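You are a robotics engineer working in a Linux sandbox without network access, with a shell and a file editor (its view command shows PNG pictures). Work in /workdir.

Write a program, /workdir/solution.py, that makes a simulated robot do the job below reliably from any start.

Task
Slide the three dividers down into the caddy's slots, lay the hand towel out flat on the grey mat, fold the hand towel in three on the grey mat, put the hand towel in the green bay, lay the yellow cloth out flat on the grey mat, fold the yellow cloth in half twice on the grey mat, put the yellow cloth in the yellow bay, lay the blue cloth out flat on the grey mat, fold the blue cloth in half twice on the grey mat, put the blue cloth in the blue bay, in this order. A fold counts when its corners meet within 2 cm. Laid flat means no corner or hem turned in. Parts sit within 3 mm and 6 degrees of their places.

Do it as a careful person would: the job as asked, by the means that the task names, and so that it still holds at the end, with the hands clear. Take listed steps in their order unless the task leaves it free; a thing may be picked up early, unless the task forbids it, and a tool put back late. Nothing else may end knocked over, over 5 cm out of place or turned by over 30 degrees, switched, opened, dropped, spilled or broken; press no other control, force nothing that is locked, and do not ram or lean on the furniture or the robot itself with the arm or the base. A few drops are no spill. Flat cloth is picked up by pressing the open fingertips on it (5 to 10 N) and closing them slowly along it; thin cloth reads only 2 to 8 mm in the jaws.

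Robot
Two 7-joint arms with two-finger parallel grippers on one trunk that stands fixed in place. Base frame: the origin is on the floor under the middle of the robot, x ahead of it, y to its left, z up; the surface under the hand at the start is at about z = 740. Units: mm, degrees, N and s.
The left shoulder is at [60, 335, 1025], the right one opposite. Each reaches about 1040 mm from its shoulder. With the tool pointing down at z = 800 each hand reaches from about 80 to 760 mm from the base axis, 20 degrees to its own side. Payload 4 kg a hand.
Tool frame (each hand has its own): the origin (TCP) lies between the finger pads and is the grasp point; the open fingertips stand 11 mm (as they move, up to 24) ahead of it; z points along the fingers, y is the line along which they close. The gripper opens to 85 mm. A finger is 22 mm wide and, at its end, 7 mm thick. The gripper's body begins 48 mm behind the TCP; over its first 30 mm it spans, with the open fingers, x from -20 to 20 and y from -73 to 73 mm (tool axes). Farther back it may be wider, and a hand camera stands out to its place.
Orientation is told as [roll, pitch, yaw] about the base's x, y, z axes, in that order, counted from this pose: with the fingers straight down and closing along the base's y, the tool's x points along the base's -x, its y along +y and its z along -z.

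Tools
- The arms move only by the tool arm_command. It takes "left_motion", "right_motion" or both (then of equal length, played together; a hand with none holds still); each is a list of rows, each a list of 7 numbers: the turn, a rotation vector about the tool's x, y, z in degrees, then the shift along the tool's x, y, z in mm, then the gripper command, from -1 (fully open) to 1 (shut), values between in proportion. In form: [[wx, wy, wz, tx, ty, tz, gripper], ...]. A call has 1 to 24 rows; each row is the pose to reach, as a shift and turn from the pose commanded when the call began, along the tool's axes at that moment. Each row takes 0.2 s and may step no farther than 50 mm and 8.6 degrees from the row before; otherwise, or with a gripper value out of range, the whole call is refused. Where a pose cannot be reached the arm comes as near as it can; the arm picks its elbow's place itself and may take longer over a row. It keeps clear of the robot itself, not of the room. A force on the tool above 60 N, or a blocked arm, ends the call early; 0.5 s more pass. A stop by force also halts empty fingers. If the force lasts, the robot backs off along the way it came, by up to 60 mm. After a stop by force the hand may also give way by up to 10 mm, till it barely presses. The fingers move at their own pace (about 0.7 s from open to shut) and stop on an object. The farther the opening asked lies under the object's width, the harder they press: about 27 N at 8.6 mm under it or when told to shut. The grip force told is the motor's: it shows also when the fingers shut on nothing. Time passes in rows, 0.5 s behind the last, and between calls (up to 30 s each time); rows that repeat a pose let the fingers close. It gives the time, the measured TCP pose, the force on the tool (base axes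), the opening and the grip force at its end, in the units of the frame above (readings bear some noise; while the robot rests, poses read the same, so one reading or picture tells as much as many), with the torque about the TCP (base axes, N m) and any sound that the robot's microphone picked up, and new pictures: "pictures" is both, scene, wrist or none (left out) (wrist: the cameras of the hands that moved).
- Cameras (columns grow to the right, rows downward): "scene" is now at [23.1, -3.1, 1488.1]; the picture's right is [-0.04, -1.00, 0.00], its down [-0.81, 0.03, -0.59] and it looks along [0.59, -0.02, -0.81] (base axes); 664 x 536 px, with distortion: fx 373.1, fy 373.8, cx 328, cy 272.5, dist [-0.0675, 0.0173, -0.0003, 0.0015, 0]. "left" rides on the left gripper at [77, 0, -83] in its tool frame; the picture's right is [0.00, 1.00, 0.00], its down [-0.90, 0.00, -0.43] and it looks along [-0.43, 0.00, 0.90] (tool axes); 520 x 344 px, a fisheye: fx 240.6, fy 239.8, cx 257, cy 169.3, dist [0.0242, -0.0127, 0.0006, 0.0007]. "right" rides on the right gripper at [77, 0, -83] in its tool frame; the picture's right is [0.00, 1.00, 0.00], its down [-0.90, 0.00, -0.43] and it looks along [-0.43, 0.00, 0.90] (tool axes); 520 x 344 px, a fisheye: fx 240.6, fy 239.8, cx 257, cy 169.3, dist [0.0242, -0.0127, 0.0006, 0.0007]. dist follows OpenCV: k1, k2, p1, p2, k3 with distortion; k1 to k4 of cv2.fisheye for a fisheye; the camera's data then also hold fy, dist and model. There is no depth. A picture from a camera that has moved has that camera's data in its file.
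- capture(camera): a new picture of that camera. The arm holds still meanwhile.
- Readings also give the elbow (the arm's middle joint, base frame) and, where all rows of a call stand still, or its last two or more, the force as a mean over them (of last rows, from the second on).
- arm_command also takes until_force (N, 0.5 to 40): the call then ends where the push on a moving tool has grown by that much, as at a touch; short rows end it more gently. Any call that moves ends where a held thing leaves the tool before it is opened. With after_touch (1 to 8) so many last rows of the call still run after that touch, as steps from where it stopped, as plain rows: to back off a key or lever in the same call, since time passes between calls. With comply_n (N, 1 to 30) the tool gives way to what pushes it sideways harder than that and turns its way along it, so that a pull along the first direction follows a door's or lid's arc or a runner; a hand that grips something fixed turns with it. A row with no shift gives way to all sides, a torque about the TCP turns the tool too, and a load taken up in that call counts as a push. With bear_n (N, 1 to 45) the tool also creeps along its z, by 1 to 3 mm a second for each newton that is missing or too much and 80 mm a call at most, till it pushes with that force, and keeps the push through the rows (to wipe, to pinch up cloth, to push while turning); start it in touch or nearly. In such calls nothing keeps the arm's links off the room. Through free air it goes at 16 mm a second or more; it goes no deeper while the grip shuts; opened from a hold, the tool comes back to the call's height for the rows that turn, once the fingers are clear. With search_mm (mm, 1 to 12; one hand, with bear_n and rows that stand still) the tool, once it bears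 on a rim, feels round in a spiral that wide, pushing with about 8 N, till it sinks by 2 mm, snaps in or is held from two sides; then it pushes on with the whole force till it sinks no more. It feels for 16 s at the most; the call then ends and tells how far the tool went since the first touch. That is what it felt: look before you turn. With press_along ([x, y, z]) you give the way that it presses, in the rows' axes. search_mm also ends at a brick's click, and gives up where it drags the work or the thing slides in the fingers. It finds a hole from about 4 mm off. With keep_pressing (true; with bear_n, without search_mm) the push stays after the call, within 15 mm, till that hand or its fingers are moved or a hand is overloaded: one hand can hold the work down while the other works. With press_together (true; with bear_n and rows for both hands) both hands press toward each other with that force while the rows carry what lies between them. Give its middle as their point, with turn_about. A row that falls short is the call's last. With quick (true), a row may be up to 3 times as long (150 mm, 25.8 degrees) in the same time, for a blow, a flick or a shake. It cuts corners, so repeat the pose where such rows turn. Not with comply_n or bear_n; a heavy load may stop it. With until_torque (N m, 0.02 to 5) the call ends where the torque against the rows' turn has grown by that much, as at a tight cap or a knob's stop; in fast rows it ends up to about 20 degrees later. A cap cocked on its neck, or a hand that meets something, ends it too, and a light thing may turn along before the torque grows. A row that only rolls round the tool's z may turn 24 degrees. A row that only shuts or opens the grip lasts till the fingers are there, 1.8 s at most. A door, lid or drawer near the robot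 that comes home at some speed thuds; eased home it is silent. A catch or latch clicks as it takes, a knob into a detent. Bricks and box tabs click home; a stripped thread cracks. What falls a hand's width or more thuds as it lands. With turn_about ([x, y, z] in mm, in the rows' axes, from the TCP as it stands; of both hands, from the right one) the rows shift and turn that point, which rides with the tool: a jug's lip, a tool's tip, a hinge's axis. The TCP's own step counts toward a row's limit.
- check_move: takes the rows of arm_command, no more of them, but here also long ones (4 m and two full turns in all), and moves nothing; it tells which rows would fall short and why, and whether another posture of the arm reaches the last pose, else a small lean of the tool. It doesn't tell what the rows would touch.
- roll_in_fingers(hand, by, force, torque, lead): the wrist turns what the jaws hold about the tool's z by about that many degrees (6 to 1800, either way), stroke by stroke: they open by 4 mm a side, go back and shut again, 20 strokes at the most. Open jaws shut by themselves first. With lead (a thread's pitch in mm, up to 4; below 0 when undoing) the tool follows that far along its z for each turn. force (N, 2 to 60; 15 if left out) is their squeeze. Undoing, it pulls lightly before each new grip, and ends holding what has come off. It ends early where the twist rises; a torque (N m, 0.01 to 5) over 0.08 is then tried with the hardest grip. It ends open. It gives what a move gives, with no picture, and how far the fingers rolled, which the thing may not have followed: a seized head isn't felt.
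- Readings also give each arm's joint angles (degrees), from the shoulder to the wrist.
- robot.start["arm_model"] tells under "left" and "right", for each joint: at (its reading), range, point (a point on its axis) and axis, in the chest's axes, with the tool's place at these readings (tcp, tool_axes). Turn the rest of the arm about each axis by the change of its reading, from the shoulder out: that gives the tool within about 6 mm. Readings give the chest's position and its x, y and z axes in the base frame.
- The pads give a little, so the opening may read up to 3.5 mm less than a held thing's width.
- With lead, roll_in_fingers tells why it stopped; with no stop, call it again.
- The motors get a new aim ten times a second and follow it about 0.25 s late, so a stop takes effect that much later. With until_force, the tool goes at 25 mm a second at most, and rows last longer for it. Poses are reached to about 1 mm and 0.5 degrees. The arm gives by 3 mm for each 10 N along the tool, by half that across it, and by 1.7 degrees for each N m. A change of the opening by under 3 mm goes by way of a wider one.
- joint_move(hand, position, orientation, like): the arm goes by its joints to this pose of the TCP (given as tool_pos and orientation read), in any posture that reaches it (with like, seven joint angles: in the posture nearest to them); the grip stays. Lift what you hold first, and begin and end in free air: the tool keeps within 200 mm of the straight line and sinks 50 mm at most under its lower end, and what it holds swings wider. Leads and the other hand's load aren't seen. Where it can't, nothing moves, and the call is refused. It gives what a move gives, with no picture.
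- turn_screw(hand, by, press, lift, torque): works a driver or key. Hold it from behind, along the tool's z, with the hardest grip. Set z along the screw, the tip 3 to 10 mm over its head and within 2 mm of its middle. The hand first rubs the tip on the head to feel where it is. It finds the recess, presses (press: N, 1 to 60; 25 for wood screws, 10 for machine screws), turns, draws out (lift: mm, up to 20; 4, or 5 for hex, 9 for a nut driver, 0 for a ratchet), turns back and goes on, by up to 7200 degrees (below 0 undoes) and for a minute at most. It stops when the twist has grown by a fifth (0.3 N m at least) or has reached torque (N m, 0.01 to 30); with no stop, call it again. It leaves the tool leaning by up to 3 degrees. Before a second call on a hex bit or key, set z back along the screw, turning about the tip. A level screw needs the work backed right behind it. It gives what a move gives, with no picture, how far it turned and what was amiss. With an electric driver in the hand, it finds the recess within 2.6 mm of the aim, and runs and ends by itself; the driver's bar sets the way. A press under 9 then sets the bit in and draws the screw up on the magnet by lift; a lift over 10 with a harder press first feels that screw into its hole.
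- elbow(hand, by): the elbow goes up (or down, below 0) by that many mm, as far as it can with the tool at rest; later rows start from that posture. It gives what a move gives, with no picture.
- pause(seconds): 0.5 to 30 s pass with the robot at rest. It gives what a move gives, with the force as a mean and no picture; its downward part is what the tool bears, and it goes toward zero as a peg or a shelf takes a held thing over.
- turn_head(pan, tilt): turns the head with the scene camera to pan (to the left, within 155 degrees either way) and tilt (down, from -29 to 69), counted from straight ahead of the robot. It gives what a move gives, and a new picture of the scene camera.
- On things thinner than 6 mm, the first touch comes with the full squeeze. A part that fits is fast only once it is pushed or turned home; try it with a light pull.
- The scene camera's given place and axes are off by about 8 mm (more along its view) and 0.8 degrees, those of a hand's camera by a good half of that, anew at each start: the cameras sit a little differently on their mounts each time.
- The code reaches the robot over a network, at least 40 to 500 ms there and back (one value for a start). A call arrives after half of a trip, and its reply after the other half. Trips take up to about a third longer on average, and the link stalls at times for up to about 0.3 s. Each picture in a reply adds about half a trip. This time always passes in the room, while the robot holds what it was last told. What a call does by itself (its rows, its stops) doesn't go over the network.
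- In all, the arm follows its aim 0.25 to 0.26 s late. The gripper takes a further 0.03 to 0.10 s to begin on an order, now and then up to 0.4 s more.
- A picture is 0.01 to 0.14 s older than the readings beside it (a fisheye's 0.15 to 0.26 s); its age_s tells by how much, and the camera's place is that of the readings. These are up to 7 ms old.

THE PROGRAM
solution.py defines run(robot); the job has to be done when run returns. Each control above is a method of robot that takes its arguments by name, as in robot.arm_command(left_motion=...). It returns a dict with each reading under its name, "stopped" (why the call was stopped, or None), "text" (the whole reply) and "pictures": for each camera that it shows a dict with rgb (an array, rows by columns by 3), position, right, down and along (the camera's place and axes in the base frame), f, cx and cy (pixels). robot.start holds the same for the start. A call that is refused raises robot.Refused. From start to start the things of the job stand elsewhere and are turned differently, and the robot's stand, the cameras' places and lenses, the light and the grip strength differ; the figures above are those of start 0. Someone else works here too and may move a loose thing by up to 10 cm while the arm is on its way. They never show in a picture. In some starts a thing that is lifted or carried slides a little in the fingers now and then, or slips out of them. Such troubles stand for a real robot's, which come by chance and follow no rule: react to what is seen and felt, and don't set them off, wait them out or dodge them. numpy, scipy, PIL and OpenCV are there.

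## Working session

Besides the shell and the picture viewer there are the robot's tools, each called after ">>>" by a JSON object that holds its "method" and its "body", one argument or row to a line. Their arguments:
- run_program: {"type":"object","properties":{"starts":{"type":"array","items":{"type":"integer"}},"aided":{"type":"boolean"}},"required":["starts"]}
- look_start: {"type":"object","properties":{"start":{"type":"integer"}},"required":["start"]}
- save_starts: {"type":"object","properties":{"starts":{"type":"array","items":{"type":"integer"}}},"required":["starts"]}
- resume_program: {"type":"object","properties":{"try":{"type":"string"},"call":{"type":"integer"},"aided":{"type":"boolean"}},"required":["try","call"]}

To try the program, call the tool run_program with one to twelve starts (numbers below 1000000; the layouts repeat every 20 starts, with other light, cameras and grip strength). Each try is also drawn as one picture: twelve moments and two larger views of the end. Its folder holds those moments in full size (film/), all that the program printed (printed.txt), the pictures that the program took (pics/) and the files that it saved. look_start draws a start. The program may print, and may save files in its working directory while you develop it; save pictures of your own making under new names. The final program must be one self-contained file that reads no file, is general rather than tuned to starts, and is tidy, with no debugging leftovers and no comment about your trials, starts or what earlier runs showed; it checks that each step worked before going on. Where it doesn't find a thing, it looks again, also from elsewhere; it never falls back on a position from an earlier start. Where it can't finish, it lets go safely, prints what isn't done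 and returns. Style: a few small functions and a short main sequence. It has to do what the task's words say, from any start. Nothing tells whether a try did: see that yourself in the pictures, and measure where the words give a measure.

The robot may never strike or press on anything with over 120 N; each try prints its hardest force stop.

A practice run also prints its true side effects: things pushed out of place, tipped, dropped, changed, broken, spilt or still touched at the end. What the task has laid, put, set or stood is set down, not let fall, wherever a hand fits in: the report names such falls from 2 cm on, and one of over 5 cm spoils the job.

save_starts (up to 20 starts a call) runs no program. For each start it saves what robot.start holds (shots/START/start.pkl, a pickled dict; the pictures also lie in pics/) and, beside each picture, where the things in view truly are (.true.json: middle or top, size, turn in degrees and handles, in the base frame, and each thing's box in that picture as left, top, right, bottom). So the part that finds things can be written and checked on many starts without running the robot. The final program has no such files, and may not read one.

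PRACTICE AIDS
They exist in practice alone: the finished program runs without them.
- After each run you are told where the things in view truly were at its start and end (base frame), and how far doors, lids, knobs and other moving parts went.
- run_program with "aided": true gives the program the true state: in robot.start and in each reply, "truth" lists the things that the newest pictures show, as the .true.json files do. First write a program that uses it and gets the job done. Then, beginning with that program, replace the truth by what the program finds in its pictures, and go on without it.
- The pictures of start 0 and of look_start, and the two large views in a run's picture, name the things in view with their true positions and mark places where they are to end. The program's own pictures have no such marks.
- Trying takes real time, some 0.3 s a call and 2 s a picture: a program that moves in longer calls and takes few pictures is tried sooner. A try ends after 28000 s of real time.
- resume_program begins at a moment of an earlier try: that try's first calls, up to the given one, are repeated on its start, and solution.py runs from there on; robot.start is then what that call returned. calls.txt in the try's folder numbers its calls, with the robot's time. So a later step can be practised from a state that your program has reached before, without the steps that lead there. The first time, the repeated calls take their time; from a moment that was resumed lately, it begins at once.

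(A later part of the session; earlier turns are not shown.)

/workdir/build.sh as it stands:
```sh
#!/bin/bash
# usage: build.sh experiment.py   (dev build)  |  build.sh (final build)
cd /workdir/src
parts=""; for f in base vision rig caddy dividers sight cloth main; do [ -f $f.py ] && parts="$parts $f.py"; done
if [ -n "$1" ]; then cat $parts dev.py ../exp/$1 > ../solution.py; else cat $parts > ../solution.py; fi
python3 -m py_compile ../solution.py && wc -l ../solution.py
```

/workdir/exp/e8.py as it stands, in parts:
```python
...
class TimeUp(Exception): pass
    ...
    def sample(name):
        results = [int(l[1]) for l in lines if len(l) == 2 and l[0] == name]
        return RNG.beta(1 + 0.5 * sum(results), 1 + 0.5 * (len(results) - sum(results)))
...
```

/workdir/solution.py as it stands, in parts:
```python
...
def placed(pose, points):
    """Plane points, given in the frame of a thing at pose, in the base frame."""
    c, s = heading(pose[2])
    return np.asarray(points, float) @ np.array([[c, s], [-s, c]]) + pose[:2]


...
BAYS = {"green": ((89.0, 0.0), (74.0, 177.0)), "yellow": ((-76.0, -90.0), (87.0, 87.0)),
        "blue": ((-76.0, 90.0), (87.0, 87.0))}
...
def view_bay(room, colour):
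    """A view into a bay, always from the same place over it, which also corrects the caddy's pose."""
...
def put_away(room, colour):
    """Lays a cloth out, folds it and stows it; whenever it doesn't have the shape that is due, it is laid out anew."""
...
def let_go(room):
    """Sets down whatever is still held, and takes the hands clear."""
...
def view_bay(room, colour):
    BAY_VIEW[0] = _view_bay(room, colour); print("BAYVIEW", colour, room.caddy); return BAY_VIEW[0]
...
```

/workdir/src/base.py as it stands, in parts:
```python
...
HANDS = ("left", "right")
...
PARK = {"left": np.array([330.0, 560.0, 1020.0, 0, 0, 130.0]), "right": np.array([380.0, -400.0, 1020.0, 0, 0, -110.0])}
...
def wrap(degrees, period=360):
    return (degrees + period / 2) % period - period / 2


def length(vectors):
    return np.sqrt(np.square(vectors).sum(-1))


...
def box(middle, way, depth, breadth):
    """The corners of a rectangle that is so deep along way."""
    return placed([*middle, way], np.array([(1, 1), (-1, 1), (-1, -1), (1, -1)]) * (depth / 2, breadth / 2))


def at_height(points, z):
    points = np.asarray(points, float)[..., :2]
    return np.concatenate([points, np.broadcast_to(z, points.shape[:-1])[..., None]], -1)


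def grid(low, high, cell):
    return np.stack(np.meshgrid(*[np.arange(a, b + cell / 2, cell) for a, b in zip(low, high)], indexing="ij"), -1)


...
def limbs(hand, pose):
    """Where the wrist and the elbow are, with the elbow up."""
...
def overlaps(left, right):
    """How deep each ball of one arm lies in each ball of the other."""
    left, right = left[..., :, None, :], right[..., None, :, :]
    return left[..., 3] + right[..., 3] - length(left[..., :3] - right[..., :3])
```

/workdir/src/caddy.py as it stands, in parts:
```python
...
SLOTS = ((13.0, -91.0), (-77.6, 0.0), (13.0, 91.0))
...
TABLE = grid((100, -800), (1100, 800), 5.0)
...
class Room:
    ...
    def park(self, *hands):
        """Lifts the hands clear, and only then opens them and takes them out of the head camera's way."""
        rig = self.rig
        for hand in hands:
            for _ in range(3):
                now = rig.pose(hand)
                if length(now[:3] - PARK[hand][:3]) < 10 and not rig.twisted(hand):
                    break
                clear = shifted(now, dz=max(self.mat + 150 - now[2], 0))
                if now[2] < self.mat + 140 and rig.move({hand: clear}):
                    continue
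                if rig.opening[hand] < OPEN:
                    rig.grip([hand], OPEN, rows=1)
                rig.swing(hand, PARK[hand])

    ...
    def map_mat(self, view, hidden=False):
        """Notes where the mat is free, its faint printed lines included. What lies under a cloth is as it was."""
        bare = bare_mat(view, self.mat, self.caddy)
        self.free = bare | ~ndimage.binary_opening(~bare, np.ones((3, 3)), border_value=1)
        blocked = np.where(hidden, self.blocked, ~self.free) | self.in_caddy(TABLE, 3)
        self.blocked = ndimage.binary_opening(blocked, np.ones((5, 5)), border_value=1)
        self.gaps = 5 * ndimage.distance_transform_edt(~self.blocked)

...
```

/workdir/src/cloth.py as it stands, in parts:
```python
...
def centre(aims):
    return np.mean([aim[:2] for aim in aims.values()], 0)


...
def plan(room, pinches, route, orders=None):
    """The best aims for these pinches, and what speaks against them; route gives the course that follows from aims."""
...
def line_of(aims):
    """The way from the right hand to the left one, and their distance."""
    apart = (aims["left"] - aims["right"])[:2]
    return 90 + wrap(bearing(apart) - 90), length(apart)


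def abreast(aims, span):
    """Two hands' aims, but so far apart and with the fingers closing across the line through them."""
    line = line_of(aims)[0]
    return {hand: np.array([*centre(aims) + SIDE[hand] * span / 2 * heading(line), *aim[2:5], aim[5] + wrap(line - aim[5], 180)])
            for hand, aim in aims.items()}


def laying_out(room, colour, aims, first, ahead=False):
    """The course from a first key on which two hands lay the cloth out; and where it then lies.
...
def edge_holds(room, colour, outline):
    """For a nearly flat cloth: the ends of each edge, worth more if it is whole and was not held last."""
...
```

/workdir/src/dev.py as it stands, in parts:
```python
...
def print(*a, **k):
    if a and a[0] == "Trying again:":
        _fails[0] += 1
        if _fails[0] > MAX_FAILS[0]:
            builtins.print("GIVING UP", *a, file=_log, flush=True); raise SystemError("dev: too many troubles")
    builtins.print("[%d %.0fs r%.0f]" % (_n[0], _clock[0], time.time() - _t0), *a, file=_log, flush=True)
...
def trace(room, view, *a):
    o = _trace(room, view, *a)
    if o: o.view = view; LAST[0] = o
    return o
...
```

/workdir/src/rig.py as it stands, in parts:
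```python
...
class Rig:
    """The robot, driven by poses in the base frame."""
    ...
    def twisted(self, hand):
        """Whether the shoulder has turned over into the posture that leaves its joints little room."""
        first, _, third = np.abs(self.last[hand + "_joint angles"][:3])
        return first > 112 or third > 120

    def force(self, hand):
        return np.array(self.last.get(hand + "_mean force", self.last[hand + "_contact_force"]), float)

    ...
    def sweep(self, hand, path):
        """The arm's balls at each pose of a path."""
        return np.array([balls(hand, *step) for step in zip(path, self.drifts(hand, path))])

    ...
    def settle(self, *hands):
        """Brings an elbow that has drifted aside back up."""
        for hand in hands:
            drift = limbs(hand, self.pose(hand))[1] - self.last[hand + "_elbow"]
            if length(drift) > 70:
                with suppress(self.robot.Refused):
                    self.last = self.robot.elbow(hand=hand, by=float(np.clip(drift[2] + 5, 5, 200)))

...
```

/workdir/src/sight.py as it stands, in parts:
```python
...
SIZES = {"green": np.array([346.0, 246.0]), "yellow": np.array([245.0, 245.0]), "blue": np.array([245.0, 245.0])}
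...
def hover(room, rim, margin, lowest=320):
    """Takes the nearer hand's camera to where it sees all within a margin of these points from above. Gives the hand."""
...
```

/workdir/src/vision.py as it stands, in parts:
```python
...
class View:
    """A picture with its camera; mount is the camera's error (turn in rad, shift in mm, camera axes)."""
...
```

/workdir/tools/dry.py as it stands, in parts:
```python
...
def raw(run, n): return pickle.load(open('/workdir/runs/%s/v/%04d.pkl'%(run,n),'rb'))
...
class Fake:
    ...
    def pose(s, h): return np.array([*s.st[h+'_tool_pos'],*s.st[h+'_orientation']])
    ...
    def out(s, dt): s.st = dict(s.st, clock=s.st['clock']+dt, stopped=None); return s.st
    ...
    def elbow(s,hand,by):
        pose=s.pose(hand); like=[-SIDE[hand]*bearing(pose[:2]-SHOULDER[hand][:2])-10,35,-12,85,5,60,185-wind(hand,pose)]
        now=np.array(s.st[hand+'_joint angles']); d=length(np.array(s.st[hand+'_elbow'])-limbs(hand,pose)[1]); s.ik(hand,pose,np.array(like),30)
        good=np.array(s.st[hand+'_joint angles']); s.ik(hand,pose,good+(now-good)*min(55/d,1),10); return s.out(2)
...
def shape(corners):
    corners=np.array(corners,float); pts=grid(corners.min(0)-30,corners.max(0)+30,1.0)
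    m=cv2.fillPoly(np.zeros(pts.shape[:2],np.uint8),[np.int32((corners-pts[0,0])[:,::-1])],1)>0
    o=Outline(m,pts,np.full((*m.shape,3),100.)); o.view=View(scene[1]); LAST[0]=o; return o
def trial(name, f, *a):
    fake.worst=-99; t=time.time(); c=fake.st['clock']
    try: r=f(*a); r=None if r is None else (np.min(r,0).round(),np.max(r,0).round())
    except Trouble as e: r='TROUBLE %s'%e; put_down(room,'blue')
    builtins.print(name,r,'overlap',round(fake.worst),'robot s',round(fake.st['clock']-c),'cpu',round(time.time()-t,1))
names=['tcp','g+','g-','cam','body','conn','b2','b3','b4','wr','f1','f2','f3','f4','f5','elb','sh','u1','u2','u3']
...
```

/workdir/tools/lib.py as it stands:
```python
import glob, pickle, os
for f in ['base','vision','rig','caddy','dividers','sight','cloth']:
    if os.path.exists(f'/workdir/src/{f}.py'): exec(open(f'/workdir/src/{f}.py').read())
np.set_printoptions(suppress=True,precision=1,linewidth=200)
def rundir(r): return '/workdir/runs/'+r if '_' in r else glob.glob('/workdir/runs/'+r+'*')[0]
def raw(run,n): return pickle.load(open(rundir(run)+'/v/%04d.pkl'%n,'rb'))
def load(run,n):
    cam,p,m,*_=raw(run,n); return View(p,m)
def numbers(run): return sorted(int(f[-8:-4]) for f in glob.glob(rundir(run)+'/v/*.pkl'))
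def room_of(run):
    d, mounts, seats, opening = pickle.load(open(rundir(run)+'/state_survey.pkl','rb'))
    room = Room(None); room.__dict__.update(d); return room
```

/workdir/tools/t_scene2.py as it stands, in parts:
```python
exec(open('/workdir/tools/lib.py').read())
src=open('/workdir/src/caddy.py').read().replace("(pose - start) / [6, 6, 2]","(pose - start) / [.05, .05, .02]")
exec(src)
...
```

```bash
cd /workdir && grep -h -B3 "PINCH SR 52" runs/019_start*/log.txt | grep "PINCH\|ROUTE\|CLASH" | cut -c1-260; grep -h "PINCH F3\|PINCH F1" runs/019_start*/log.txt | cut -c1-160 | head -12; grep -h "ROUTE" runs/019_start*/log.txt | cut -c1-250 | head -20
```

```text
[512 1396s r3127] PINCH F3 {'right': ([294.0, 230.0, 0.0, -2.0], 5.7), 'left': ([505.0, 225.0, 0.0, 178.0], 5.9)}
[531 1444s r3236] PINCH SR 52 9 {'right': ([283.0, 206.0, 9.0, 179.0], 9.5), 'left': ([507.0, 201.0, 9.0, 179.0], 11.6)}
[161 462s r816] PINCH F3 {'right': ([293.0, 209.0, 0.0, -360.0], 4.0), 'left': ([507.0, 209.0, 0.0, -180.0], 7.0)}
[179 508s r933] PINCH SR 52 9 {'right': ([284.0, 208.0, 9.0, 179.0], 9.3), 'left': ([517.0, 205.0, 9.0, 179.0], 10.5)}
[286 787s r1759] PINCH F3 {'right': ([298.0, 245.0, 0.0, -0.0], 4.2), 'left': ([513.0, 244.0, 0.0, 180.0], 4.2)}
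[304 833s r1868] PINCH SR 52 9 {'right': ([292.0, 220.0, 9.0, -179.0], 13.5), 'left': ([523.0, 226.0, 9.0, -179.0], 12.1)}
[164 508s r926] PINCH F3 {'right': ([297.0, 235.0, 0.0, -0.0], 4.2), 'left': ([511.0, 234.0, 0.0, 180.0], 6.4)}
[182 557s r1041] PINCH SR 52 9 {'right': ([299.0, 202.0, 9.0, -177.0], 11.7), 'left': ([526.0, 213.0, 9.0, -177.0], 11.9)}
[174 494s r875] PINCH F3 {'right': ([282.0, 226.0, 0.0, -2.0], 6.2), 'left': ([496.0, 218.0, 0.0, 178.0], 6.0)}
[278 766s r1616] PINCH F3 {'right': ([285.0, 226.0, 0.0, -360.0], 4.2), 'left': ([498.0, 227.0, 0.0, -180.0], 3.8)}
[468 1276s r2845] PINCH F3 {'right': ([310.0, 231.0, 0.0, -3.0], 5.5), 'left': ([525.0, 219.0, 0.0, 177.0], 4.3)}
[512 1396s r3127] PINCH F3 {'right': ([294.0, 230.0, 0.0, -2.0], 5.7), 'left': ([505.0, 225.0, 0.0, 178.0], 5.9)}
[190 507s r929] PINCH F1 {'left': ([515.0, 244.0, 0.0, -180.0], 2.7), 'right': ([302.0, 243.0, 0.0, 0.0], 2.3)}
[280 722s r1430] PINCH F1 {'left': ([514.0, 250.0, 0.0, -180.0], 2.1), 'right': ([303.0, 251.0, 0.0, -0.0], 2.4)}
[498 1260s r2604] PINCH F1 {'left': ([515.0, 251.0, 0.0, -179.0], 2.6), 'right': ([305.0, 248.0, 0.0, 1.0], 2.2)}
[288 763s r1501] PINCH F1 {'left': ([504.0, 177.0, 0.0, -180.0], 3.0), 'right': ([291.0, 178.0, 0.0, -0.0], 2.7)}
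[416 1095s r2244] PINCH F1 {'left': ([517.0, 222.0, 0.0, -175.0], 2.7), 'right': ([307.0, 202.0, 0.0, 5.0], 2.8)}
[553 1454s r3070] PINCH F1 {'left': ([501.0, 202.0, 0.0, -178.0], 3.1), 'right': ([289.0, 197.0, 0.0, 2.0], 3.0)}
[161 462s r816] PINCH F3 {'right': ([293.0, 209.0, 0.0, -360.0], 4.0), 'left': ([507.0, 209.0, 0.0, -180.0], 7.0)}
[344 926s r1946] PINCH F1 {'left': ([502.0, 223.0, 0.0, -181.0], 2.6), 'right': ([287.0, 227.0, 0.0, -1.0], 2.4)}
[254 690s r1338] ROUTE 3 [[385.0, 276.0, 970.0, 0.0, 10.0, -180.0], [370.0, -215.0, 965.0, 0.0, 0.0, -30.0]] {'left': [426.0, 351.0, 827.0, 4.0, -3.0, -89.0], 'right': [383.0, 198.0, 827.0, 4.0, 1.0, -116.0]}
[343 937s r2131] ROUTE 20 [[378.0, 281.0, 980.0, -0.0, -0.0, 180.0], [370.0, -215.0, 965.0, 0.0, 0.0, -30.0]] {'left': [435.0, 211.0, 826.0, -4.0, -15.0, -224.0], 'right': [321.0, 381.0, 826.0, 4.0, 15.0, -62.0]}
[345 949s r2142] ROUTE 14 [[330.0, 560.0, 1020.0, 0.0, 0.0, 130.0], [380.0, -400.0, 1020.0, 0.0, 0.0, -110.0]] {'left': [435.0, 211.0, 826.0, -4.0, -15.0, -224.0], 'right': [321.0, 381.0, 826.0, 4.0, 15.0, -62.0]}
```

```bash
cd /workdir && cat > /tmp/d7.py <<'EOF'
room.filled=list(SLOTS)
def seen(c):
    o=shape(c); hover(room,o.rim,30); return o
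_r3=Rig.route
def r3(self,goals):
    paths,d=_r3(self,goals)
    if d>-8:
        B=[self.sweep(h,paths[h]) for h in HANDS]; o=overlaps(*B); k,i,j=np.unravel_index(o.argmax(),o.shape)
        builtins.print('   route',round(d),k,len(o),names[i],names[j],[paths[h][k].round().tolist() for h in HANDS],'drift',[(b[k,15,:3]-limbs(h,paths[h][k])[1]).round().tolist() for h,b in zip(HANDS,B)],'end',round(o[-1].max()))
    return paths,d
Rig.route=r3
for y in (170,205,240,280):
  for w in (250,258):
    room.park(*HANDS)
    trial('stow towel %d %d'%(y,w),stow,room,'green',seen(box((405,y),2,w,110)))
EOF
python3 tools/dry.py /tmp/d7.py 2>&1 | cut -c1-240
```

```text
stow towel 170 250 None overlap -14 robot s 40 cpu 2.6
stow towel 170 258 None overlap -14 robot s 40 cpu 2.7
stow towel 205 250 None overlap -12 robot s 41 cpu 2.5
stow towel 205 258 None overlap -11 robot s 41 cpu 2.6
stow towel 240 250 None overlap -9 robot s 41 cpu 2.3
stow towel 240 258 None overlap -9 robot s 41 cpu 2.0
stow towel 280 250 None overlap -5 robot s 42 cpu 2.3
stow towel 280 258 None overlap -4 robot s 41 cpu 2.3
```

```bash
cd /workdir && python3 - <<'EOF'
def sub(f,a,b,n=1):
    s=open(f).read(); assert s.count(a)>=1,(f,a); assert n!=1 or s.count(a)==1,(f,a,s.count(a)); open(f,'w').write(s.replace(a,b))
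sub('src/rig.py','''    def force(self, hand):''','''    def drift(self, hand):
        """How far the elbow is from its highest place."""
        return self.last[hand + "_elbow"] - limbs(hand, self.pose(hand))[1]

    def force(self, hand):''')
sub('src/rig.py','''            drift = limbs(hand, self.pose(hand))[1] - self.last[hand + "_elbow"]
            if length(drift) > 70:
                with suppress(self.robot.Refused):
                    self.last = self.robot.elbow(hand=hand, by=float(np.clip(drift[2] + 5, 5, 200)))''','''            if length(self.drift(hand)) > 70:
                with suppress(self.robot.Refused):
                    self.last = self.robot.elbow(hand=hand, by=float(np.clip(5 - self.drift(hand)[2], 5, 200)))''')
EOF
cat > /tmp/f7.py <<'EOF'
exec(open('/workdir/tools/lib.py').read())
for s in (401,405,410):
    name='019_start%d'%s; out=[]
    for n in numbers(name):
        cam,p,m,last,_=raw(name,n)
        if cam!='scene': continue
        out.append([round(length(last[h+'_elbow']-limbs(h,np.array(last[h+'_tool_pos']+last[h+'_orientation']))[1])) for h in HANDS])
    print(out)
EOF
python3 /tmp/f7.py; sed -i 's/^for dx,turn in .*/exec(open("\/tmp\/d7.py").read().split("for y in")[0])\nfor dx,turn in ((0,0),):/' /tmp/d6.py; ./build.sh e9.py; python3 tools/dry.py /tmp/d6.py 2>&1 | grep -v "pinch\|end  " | cut -c1-260
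```

```text
[[28, 29], [28, 29], [25, 23], [25, 23], [27, 21], [31, 24], [30, 22], [30, 22], [29, 31], [26, 10], [2, 2], [34, 18]]
[[32, 24], [32, 24], [26, 26], [26, 26], [31, 26], [27, 22], [6, 24], [7, 5], [15, 26], [17, 7], [32, 26]]
[[32, 23], [32, 23], [28, 22], [28, 22], [31, 22], [25, 22], [9, 15], [7, 2], [30, 21], [2, 5], [19, 17], [12, 14], [6, 16], [2, 16], [30, 15]]
1949 ../solution.py
caddy [ 442. -165.    0.]
F1 (array([276.,  89.]), array([534., 241.])) overlap -20 robot s 24 cpu 1.4
   route -7 33 34 conn conn [[400.0, 233.0, 824.0, 0.0, -12.0, 277.0], [411.0, 139.0, 824.0, 0.0, -12.0, -263.0]] drift [[-2.0, -7.0, 1.0], [-26.0, 25.0, -0.0]] end -7
F2 (array([337.,  92.]), array([473., 228.])) overlap -7 robot s 27 cpu 4.0
   route -7 0 34 conn conn [[449.0, 252.0, 875.0, -29.0, -14.0, -83.0], [472.0, 111.0, 870.0, 28.0, -13.0, 104.0]] drift [[-1.0, -23.0, -0.0], [-3.0, 6.0, 6.0]] end -229
   route -7 21 22 conn conn [[445.0, 224.0, 828.0, -8.0, -13.0, 277.0], [456.0, 130.0, 828.0, 8.0, -11.0, -263.0]] drift [[-3.0, -122.0, -25.0], [-6.0, 8.0, 3.0]] end -7
stow yellow None overlap -4 robot s 41 cpu 3.3
   route -7 17 35 conn cam [[416.0, -92.0, 895.0, -27.0, -13.0, -93.0], [398.0, -259.0, 920.0, 13.0, -7.0, 212.0]] drift [[6.0, 7.0, 2.0], [11.0, -21.0, -1.0]] end -229
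   route -7 21 22 conn conn [[445.0, 224.0, 828.0, -8.0, -13.0, 277.0], [456.0, 130.0, 828.0, 8.0, -11.0, -263.0]] drift [[-3.0, -132.0, -30.0], [-4.0, 7.0, 2.0]] end -7
stow blue None overlap -4 robot s 39 cpu 3.4
   route -7 3 35 conn conn [[423.0, 12.0, 880.0, -27.0, -13.0, -90.0], [423.0, -133.0, 883.0, 24.0, -12.0, 117.0]] drift [[3.0, 5.0, 1.0], [0.0, 2.0, 1.0]] end -366
F3 (array([282., 122.]), array([528., 238.])) overlap -10 robot s 29 cpu 2.2
   route 18 9 10 u3 f2 [[512.0, 245.0, 826.0, 9.0, 1.0, 182.0], [295.0, 237.0, 826.0, 9.0, -4.0, -178.0]] drift [[-5.0, -116.0, -23.0], [19.0, -8.0, 8.0]] end 18
   route 13 13 14 u3 f2 [[512.0, 245.0, 826.0, 9.0, 1.0, 182.0], [295.0, 237.0, 826.0, 9.0, -4.0, -178.0]] drift [[-5.0, -116.0, -23.0], [40.0, -16.0, 3.0]] end 13
stow towel TROUBLE the arms are in each other's way overlap -99 robot s 9 cpu 1.0
smooth (array([272., 102.]), array([537., 367.])) overlap -99 robot s 12 cpu 0.3
```

```bash
cd /workdir && python3 - <<'EOF'
def sub(f,a,b,n=1):
    s=open(f).read(); assert s.count(a)>=1,(f,a); assert n!=1 or s.count(a)==1,(f,a,s.count(a)); open(f,'w').write(s.replace(a,b))
sub('src/caddy.py','if length(now[:3] - PARK[hand][:3]) < 10 and not rig.twisted(hand):','if length(now[:3] - PARK[hand][:3]) < 10 and not rig.twisted(hand) and length(rig.drift(hand)) < 45:')
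EOF
./build.sh e9.py; python3 tools/dry.py /tmp/d6.py 2>&1 | grep -v "pinch\|end  \|route -" | cut -c1-260
cat > /tmp/d8.py <<'EOF'
room.filled=list(SLOTS)
def seen(c):
    o=shape(c); hover(room,o.rim,30); return o
rng=np.random.default_rng(int(sys.argv[2]))
for k in range(14):
    col=['green','blue'][k%2]; L,S=SIZES[col]
    mid=np.array([405,260])+rng.normal(0,(15,45)); turn=rng.normal(0,18)+(90 if rng.random()<0.3 else 0)
    c=box(mid,turn,S,L)
    builtins.print('--',col,mid.round(),round(turn))
    trial('  spread',spread,room,col,seen(c))
    trial('  fold',fold_in_three if col=='green' and abs(turn)<45 else fold_in_half,room,col,seen(c))
EOF
(python3 tools/dry.py /tmp/d8.py 1 2>&1 | cut -c1-200)
```

```text
1949 ../solution.py
caddy [ 442. -165.    0.]
F1 (array([276.,  89.]), array([534., 241.])) overlap -20 robot s 24 cpu 1.8
F2 (array([337.,  92.]), array([473., 228.])) overlap -7 robot s 27 cpu 3.8
stow yellow None overlap -4 robot s 41 cpu 3.4
stow blue None overlap -4 robot s 39 cpu 3.2
F3 (array([282., 122.]), array([528., 238.])) overlap -10 robot s 29 cpu 2.1
   route 18 9 10 u3 f2 [[512.0, 245.0, 826.0, 9.0, 1.0, 182.0], [295.0, 237.0, 826.0, 9.0, -4.0, -178.0]] drift [[-5.0, -116.0, -23.0], [19.0, -8.0, 8.0]] end 18
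stow towel None overlap -11 robot s 50 cpu 2.5
smooth (array([272., 102.]), array([537., 367.])) overlap -99 robot s 12 cpu 0.3
-- green [410. 297.] 6
   clash 2 step 10 of 28 u2 b2 [ 506.  479. 1097.  -16.    7. -172.] [ 300.  445. 1094.   33.  -12.    8.] drift [array([-2., 24., -2.]), array([ 38., -11.,  -0.])] drift0 [23, 52]
  spread (array([282., 127.]), array([528., 473.])) overlap 2 robot s 33 cpu 2.8
  fold (array([282., 157.]), array([528., 273.])) overlap -9 robot s 29 cpu 2.0
-- blue [419. 280.] -10
  spread (array([282., 122.]), array([528., 368.])) overlap -9 robot s 28 cpu 3.0
  fold (array([276., 124.]), array([534., 276.])) overlap -3 robot s 20 cpu 1.5
-- green [410. 273.] 1
  spread (array([282., 126.]), array([528., 464.])) overlap -99 robot s 25 cpu 2.5
  fold (array([282., 157.]), array([528., 273.])) overlap -8 robot s 30 cpu 2.6
-- blue [394. 253.] -9
  spread (array([282., 122.]), array([528., 368.])) overlap -7 robot s 34 cpu 3.6
  fold (array([276., 124.]), array([534., 276.])) overlap 0 robot s 25 cpu 2.2
-- green [406. 247.] 76
  spread (array([282., 127.]), array([528., 473.])) overlap -11 robot s 29 cpu 3.6
  fold (array([261., 363.]), array([619., 527.])) overlap 13 robot s 28 cpu 1.9
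-- blue [405. 248.] 23
  spread (array([282., 122.]), array([528., 368.])) overlap -5 robot s 32 cpu 3.3
  fold (array([276., 124.]), array([534., 276.])) overlap -11 robot s 24 cpu 1.5
-- green [364. 175.] 87
  spread (array([282., 127.]), array([528., 473.])) overlap -11 robot s 31 cpu 3.7
  fold TROUBLE the cloth lies awkwardly overlap -99 robot s 0 cpu 0.7
-- blue [408. 270.] 38
  spread (array([282., 122.]), array([528., 368.])) overlap -4 robot s 41 cpu 4.5
  fold (array([276., 125.]), array([534., 275.])) overlap -14 robot s 24 cpu 1.2
-- green [399. 352.] 102
  spread (array([282., 127.]), array([528., 473.])) overlap -12 robot s 32 cpu 3.9
  fold TROUBLE the cloth lies awkwardly overlap -99 robot s 0 cpu 0.6
-- blue [397. 186.] 3
  spread (array([282., 122.]), array([528., 368.])) overlap -6 robot s 33 cpu 3.9
  fold (array([276., 124.]), array([534., 276.])) overlap -29 robot s 24 cpu 1.1
-- green [387. 229.] -1
  spread (array([282., 126.]), array([528., 464.])) overlap -99 robot s 25 cpu 2.2
  fold (array([282., 157.]), array([528., 273.])) overlap -9 robot s 28 cpu 2.2
-- blue [404. 264.] 91
  spread (array([282., 122.]), array([528., 368.])) overlap -6 robot s 34 cpu 3.9
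  fold (array([276., 124.]), array([534., 276.])) overlap -12 robot s 24 cpu 1.6
-- green [414. 300.] 96
  spread (array([282., 127.]), array([528., 473.])) overlap -9 robot s 29 cpu 4.0
  fold (array([261., 363.]), array([619., 527.])) overlap 2 robot s 25 cpu 2.5
-- blue [416. 237.] 16
  spread (array([282., 122.]), array([528., 368.])) overlap -6 robot s 33 cpu 3.2
  fold (array([276., 124.]), array([534., 276.])) overlap -23 robot s 24 cpu 1.3
```

```bash
cd /workdir && cat > /tmp/d9.py <<'EOF'
room.filled=list(SLOTS)
name='019_start404'
sc=pickle.load(open('/workdir/runs/%s/v/0124.pkl'%name,'rb')); d,mounts,_,_=pickle.load(open('/workdir/runs/%s/state_survey.pkl'%name,'rb'))
room.caddy=d['caddy']; room.mat=d['mat']; v=View(sc[1],sc[2]); room.blocked[:]=False; room.map_mat(v); o=trace(room,v,'green',TABLE); room.blocked[:]=False
room.map_mat(v, ndimage.binary_dilation(o.mask, np.ones((3, 3)), iterations=6))
def route(col):
    return lambda aims: laying_out(room, col, abreast(aims, line_of(aims)[1]), (*centre(aims), 200, 0, 0))[0]
for col in ('green','blue'):
  L,S=SIZES[col]
  for mid,turn in (((405,290),0),((410,273),1),((387,229),-1),((420,300),8),((400,250),-10),((405,340),0),((405,235),0)):
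    o=shape(box(mid,turn,S,L)); out=[]
    for w,p in edge_holds(room,col,o):
        c,a=plan(room,p,route(col)); out.append('%d:%.0f'%(wrap(p[0].outward).round(),c))
    builtins.print(col,mid,turn,out)
EOF
python3 tools/dry.py /tmp/d9.py 2>&1 | cut -c1-200
```

```text
green (405, 290) 0 ['-90:6', '0:2', '90:80', '-180:3']
green (410, 273) 1 ['-89:6', '1:2', '91:67', '-179:3']
green (387, 229) -1 ['-91:23', '-1:2', '89:39', '179:33']
green (420, 300) 8 ['-82:5', '8:2', '98:73', '-172:3']
green (400, 250) -10 ['-100:16', '-10:2', '80:67', '170:25']
green (405, 340) 0 ['-90:5', '0:2', '90:115', '-180:3']
green (405, 235) 0 ['-90:21', '0:2', '90:43', '-180:5']
blue (405, 290) 0 ['-90:30', '0:5', '90:45', '-180:7']
blue (410, 273) 1 ['-89:22', '1:5', '91:32', '-179:8']
blue (387, 229) -1 ['-91:10', '-1:5', '89:7', '179:37']
blue (420, 300) 8 ['-82:15', '8:5', '98:40', '-172:9']
blue (400, 250) -10 ['-100:23', '-10:5', '80:29', '170:23']
blue (405, 340) 0 ['-90:30', '0:5', '90:78', '-180:5']
blue (405, 235) 0 ['-90:11', '0:5', '90:8', '-180:12']
```

```bash
cd /workdir && cat > /tmp/f8.py <<'EOF'
import sys
exec(open('/workdir/tools/lib.py').read())
tiles=[]
for name,n,mid in (('019_start411',299,(436,337)),('019_start411',204,(405,240)),('019_start408',225,(425,215))):
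    n=max(k for k in numbers(name) if k<=n and raw(name,k)[0]!='scene'); v=load(name,n); room=room_of(name)
    pts=grid(np.array(mid)-190,np.array(mid)+190,0.7); im=np.float32(v.sample(v.rgb,at_height(pts,room.mat+1)))[::-1,::-1]
    g=im[...,1]; hp=np.clip(128+900*(cv2.GaussianBlur(g,(0,0),1.5)/cv2.GaussianBlur(g,(0,0),14)-1),0,255)
    tiles.append(np.vstack([im,np.dstack([hp]*3)]))
cv2.imwrite('/workdir/view/m.png',cv2.resize(np.uint8(np.hstack(tiles))[...,::-1],None,fx=0.8,fy=0.8,interpolation=cv2.INTER_AREA))
EOF
python3 /tmp/f8.py
```

```text
/tmp/f8.py:7: RuntimeWarning: invalid value encountered in divide
  g=im[...,1]; hp=np.clip(128+900*(cv2.GaussianBlur(g,(0,0),1.5)/cv2.GaussianBlur(g,(0,0),14)-1),0,255)
/tmp/f8.py:9: RuntimeWarning: invalid value encountered in cast
  cv2.imwrite('/workdir/view/m.png',cv2.resize(np.uint8(np.hstack(tiles))[...,::-1],None,fx=0.8,fy=0.8,interpolation=cv2.INTER_AREA))
```

View /workdir/view/m.png

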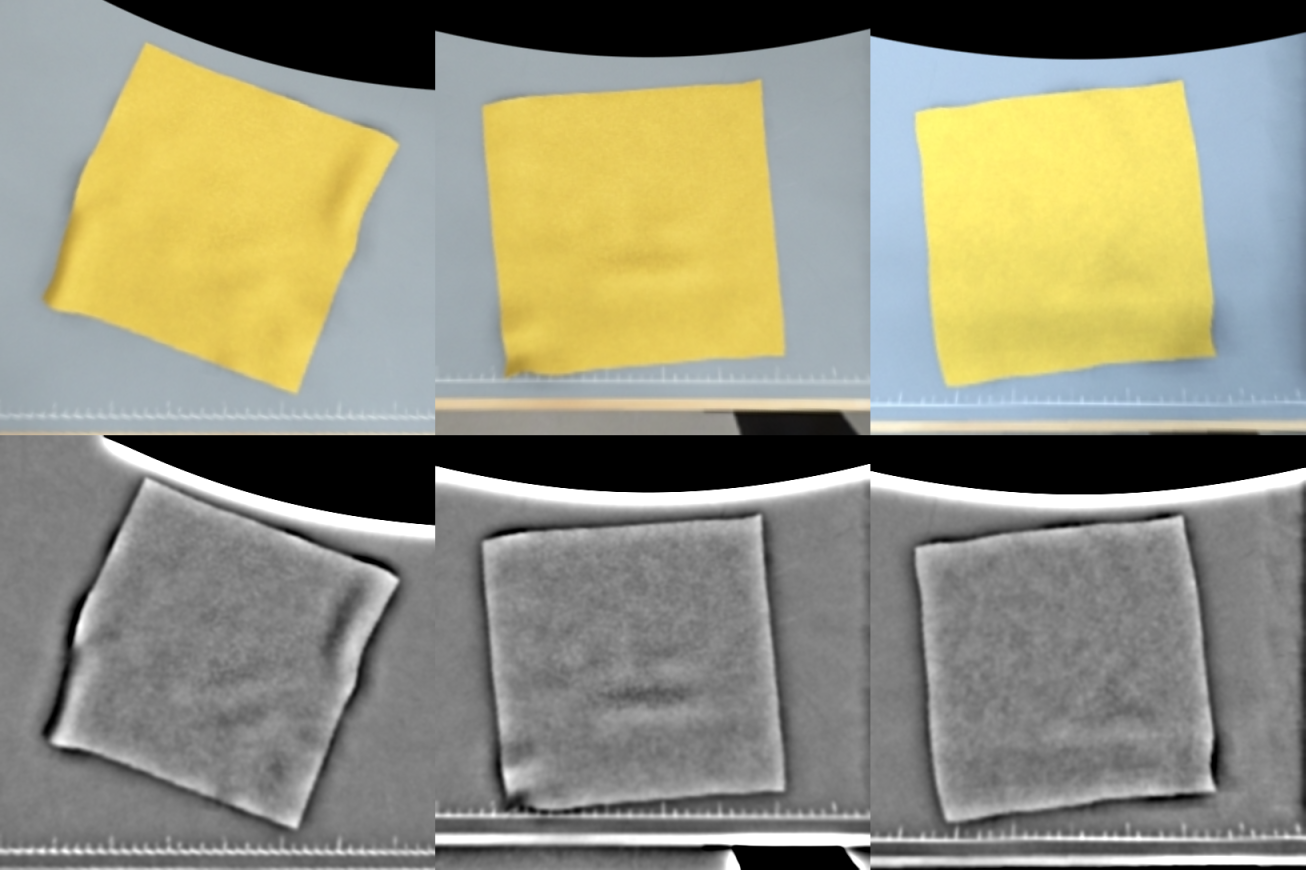

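```bash
cd /workdir && cat > /tmp/d10.py <<'EOF'
room.filled=list(SLOTS)
c=box((405,240),3,245,245); blunt=[c[0]+(-14,0),*[c[0]+(0,-14)],*c[1:][::-1]]
blunt=np.array([c[0]+(0,-14),c[0]+(-14,0),c[1],c[2],c[3]])
seq=[np.array([(400,100),(520,200),(430,330),(330,220)]),blunt,c,box((405,190),7,245,122),box((405,175),7,122,122)]
def _view_cloth(room,colour,rim=None,lowest=320):
    o=shape(seq.pop(0)); hover(room,o.rim,30); return o
def _trace_in_bay(room,colour):
    view_bay(room,colour); return shape(box(placed(room.caddy,BAYS[colour][0]),0,121,121))
put_away(room,'blue'); put_away(room,'blue'); let_go(room)
EOF
python3 tools/dry.py /tmp/d10.py 2>&1 | cut -c1-200; cut -c1-170 /tmp/dry_start208/log.txt; python3 -m pyflakes solution.py 2>/dev/null | head
```

```text
[3 11s r0] BAYVIEW blue [ 441.8 -165.2   -0.2]
[5 19s r1] SEEN blue after  [140.3 156.6 158.5 146.5] misfit 2.8 share 0.373 at [422. 213.] seams -0.000 lacks [3, 0, 2, 0]
[11 33s r1] PINCH spread {'left': ([452.0, 207.0, -4.0, -96.0], 5.5)}
[16 47s r2] SEEN blue after spread [244.3 245.3 246.1 243.5] misfit 9.8 share 1.005 at [404. 239.] seams -0.000 lacks [1, 1, 10, 1]
[25 64s r3] SEEN blue after R s [244.3 245.3 245.3 244.3] misfit 1.1 share 1.007 at [405. 239.] seams -0.000 lacks [1, 1, 1, 1]
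[32 78s r4] PINCH F1 {'left': ([512.0, 245.0, 0.0, -177.0], 5.5), 'right': ([297.0, 234.0, 0.0, 3.0], 5.5)}
[37 90s r4] SEEN blue after F1 [121.8 245.8 121.9 244.6] misfit 1.0 share 0.504 at [405. 189.] seams -0.000 lacks [1, 1, 1, 1]
[44 109s r7] PINCH F2 {'left': ([400.0, 228.0, 0.0, -83.0], 5.5), 'right': ([410.0, 144.0, 0.0, 97.0], 5.5)}
[49 126s r9] SEEN blue after F2 [121.8 121.8 121.8 121.8] misfit 0.7 share 0.251 at [405. 175.] seams -0.000 lacks [1, 1, 1, 1]
[50 131s r10] BAYVIEW blue [ 441.8 -165.2   -0.2]
[56 146s r12] PINCH SR {'left': ([417.0, 215.0, -8.0, -83.0], 5.5), 'right': ([427.0, 131.0, 8.0, 97.0], 5.5)}
[63 170s r13] BAYVIEW blue [ 441.8 -165.2   -0.2]
[63 170s r13] INBAY blue [121. 121. 121. 121.] misfit 0.9 seams -0.000 at [-0. -0.] True
[63 170s r13] STOWED blue
[64 171s r14] BAYVIEW blue [ 441.8 -165.2   -0.2]
[64 171s r14] INBAY blue [121. 121. 121. 121.] misfit 0.9 seams -0.000 at [-0. -0.] True
[64 171s r14] STOWED blue
```

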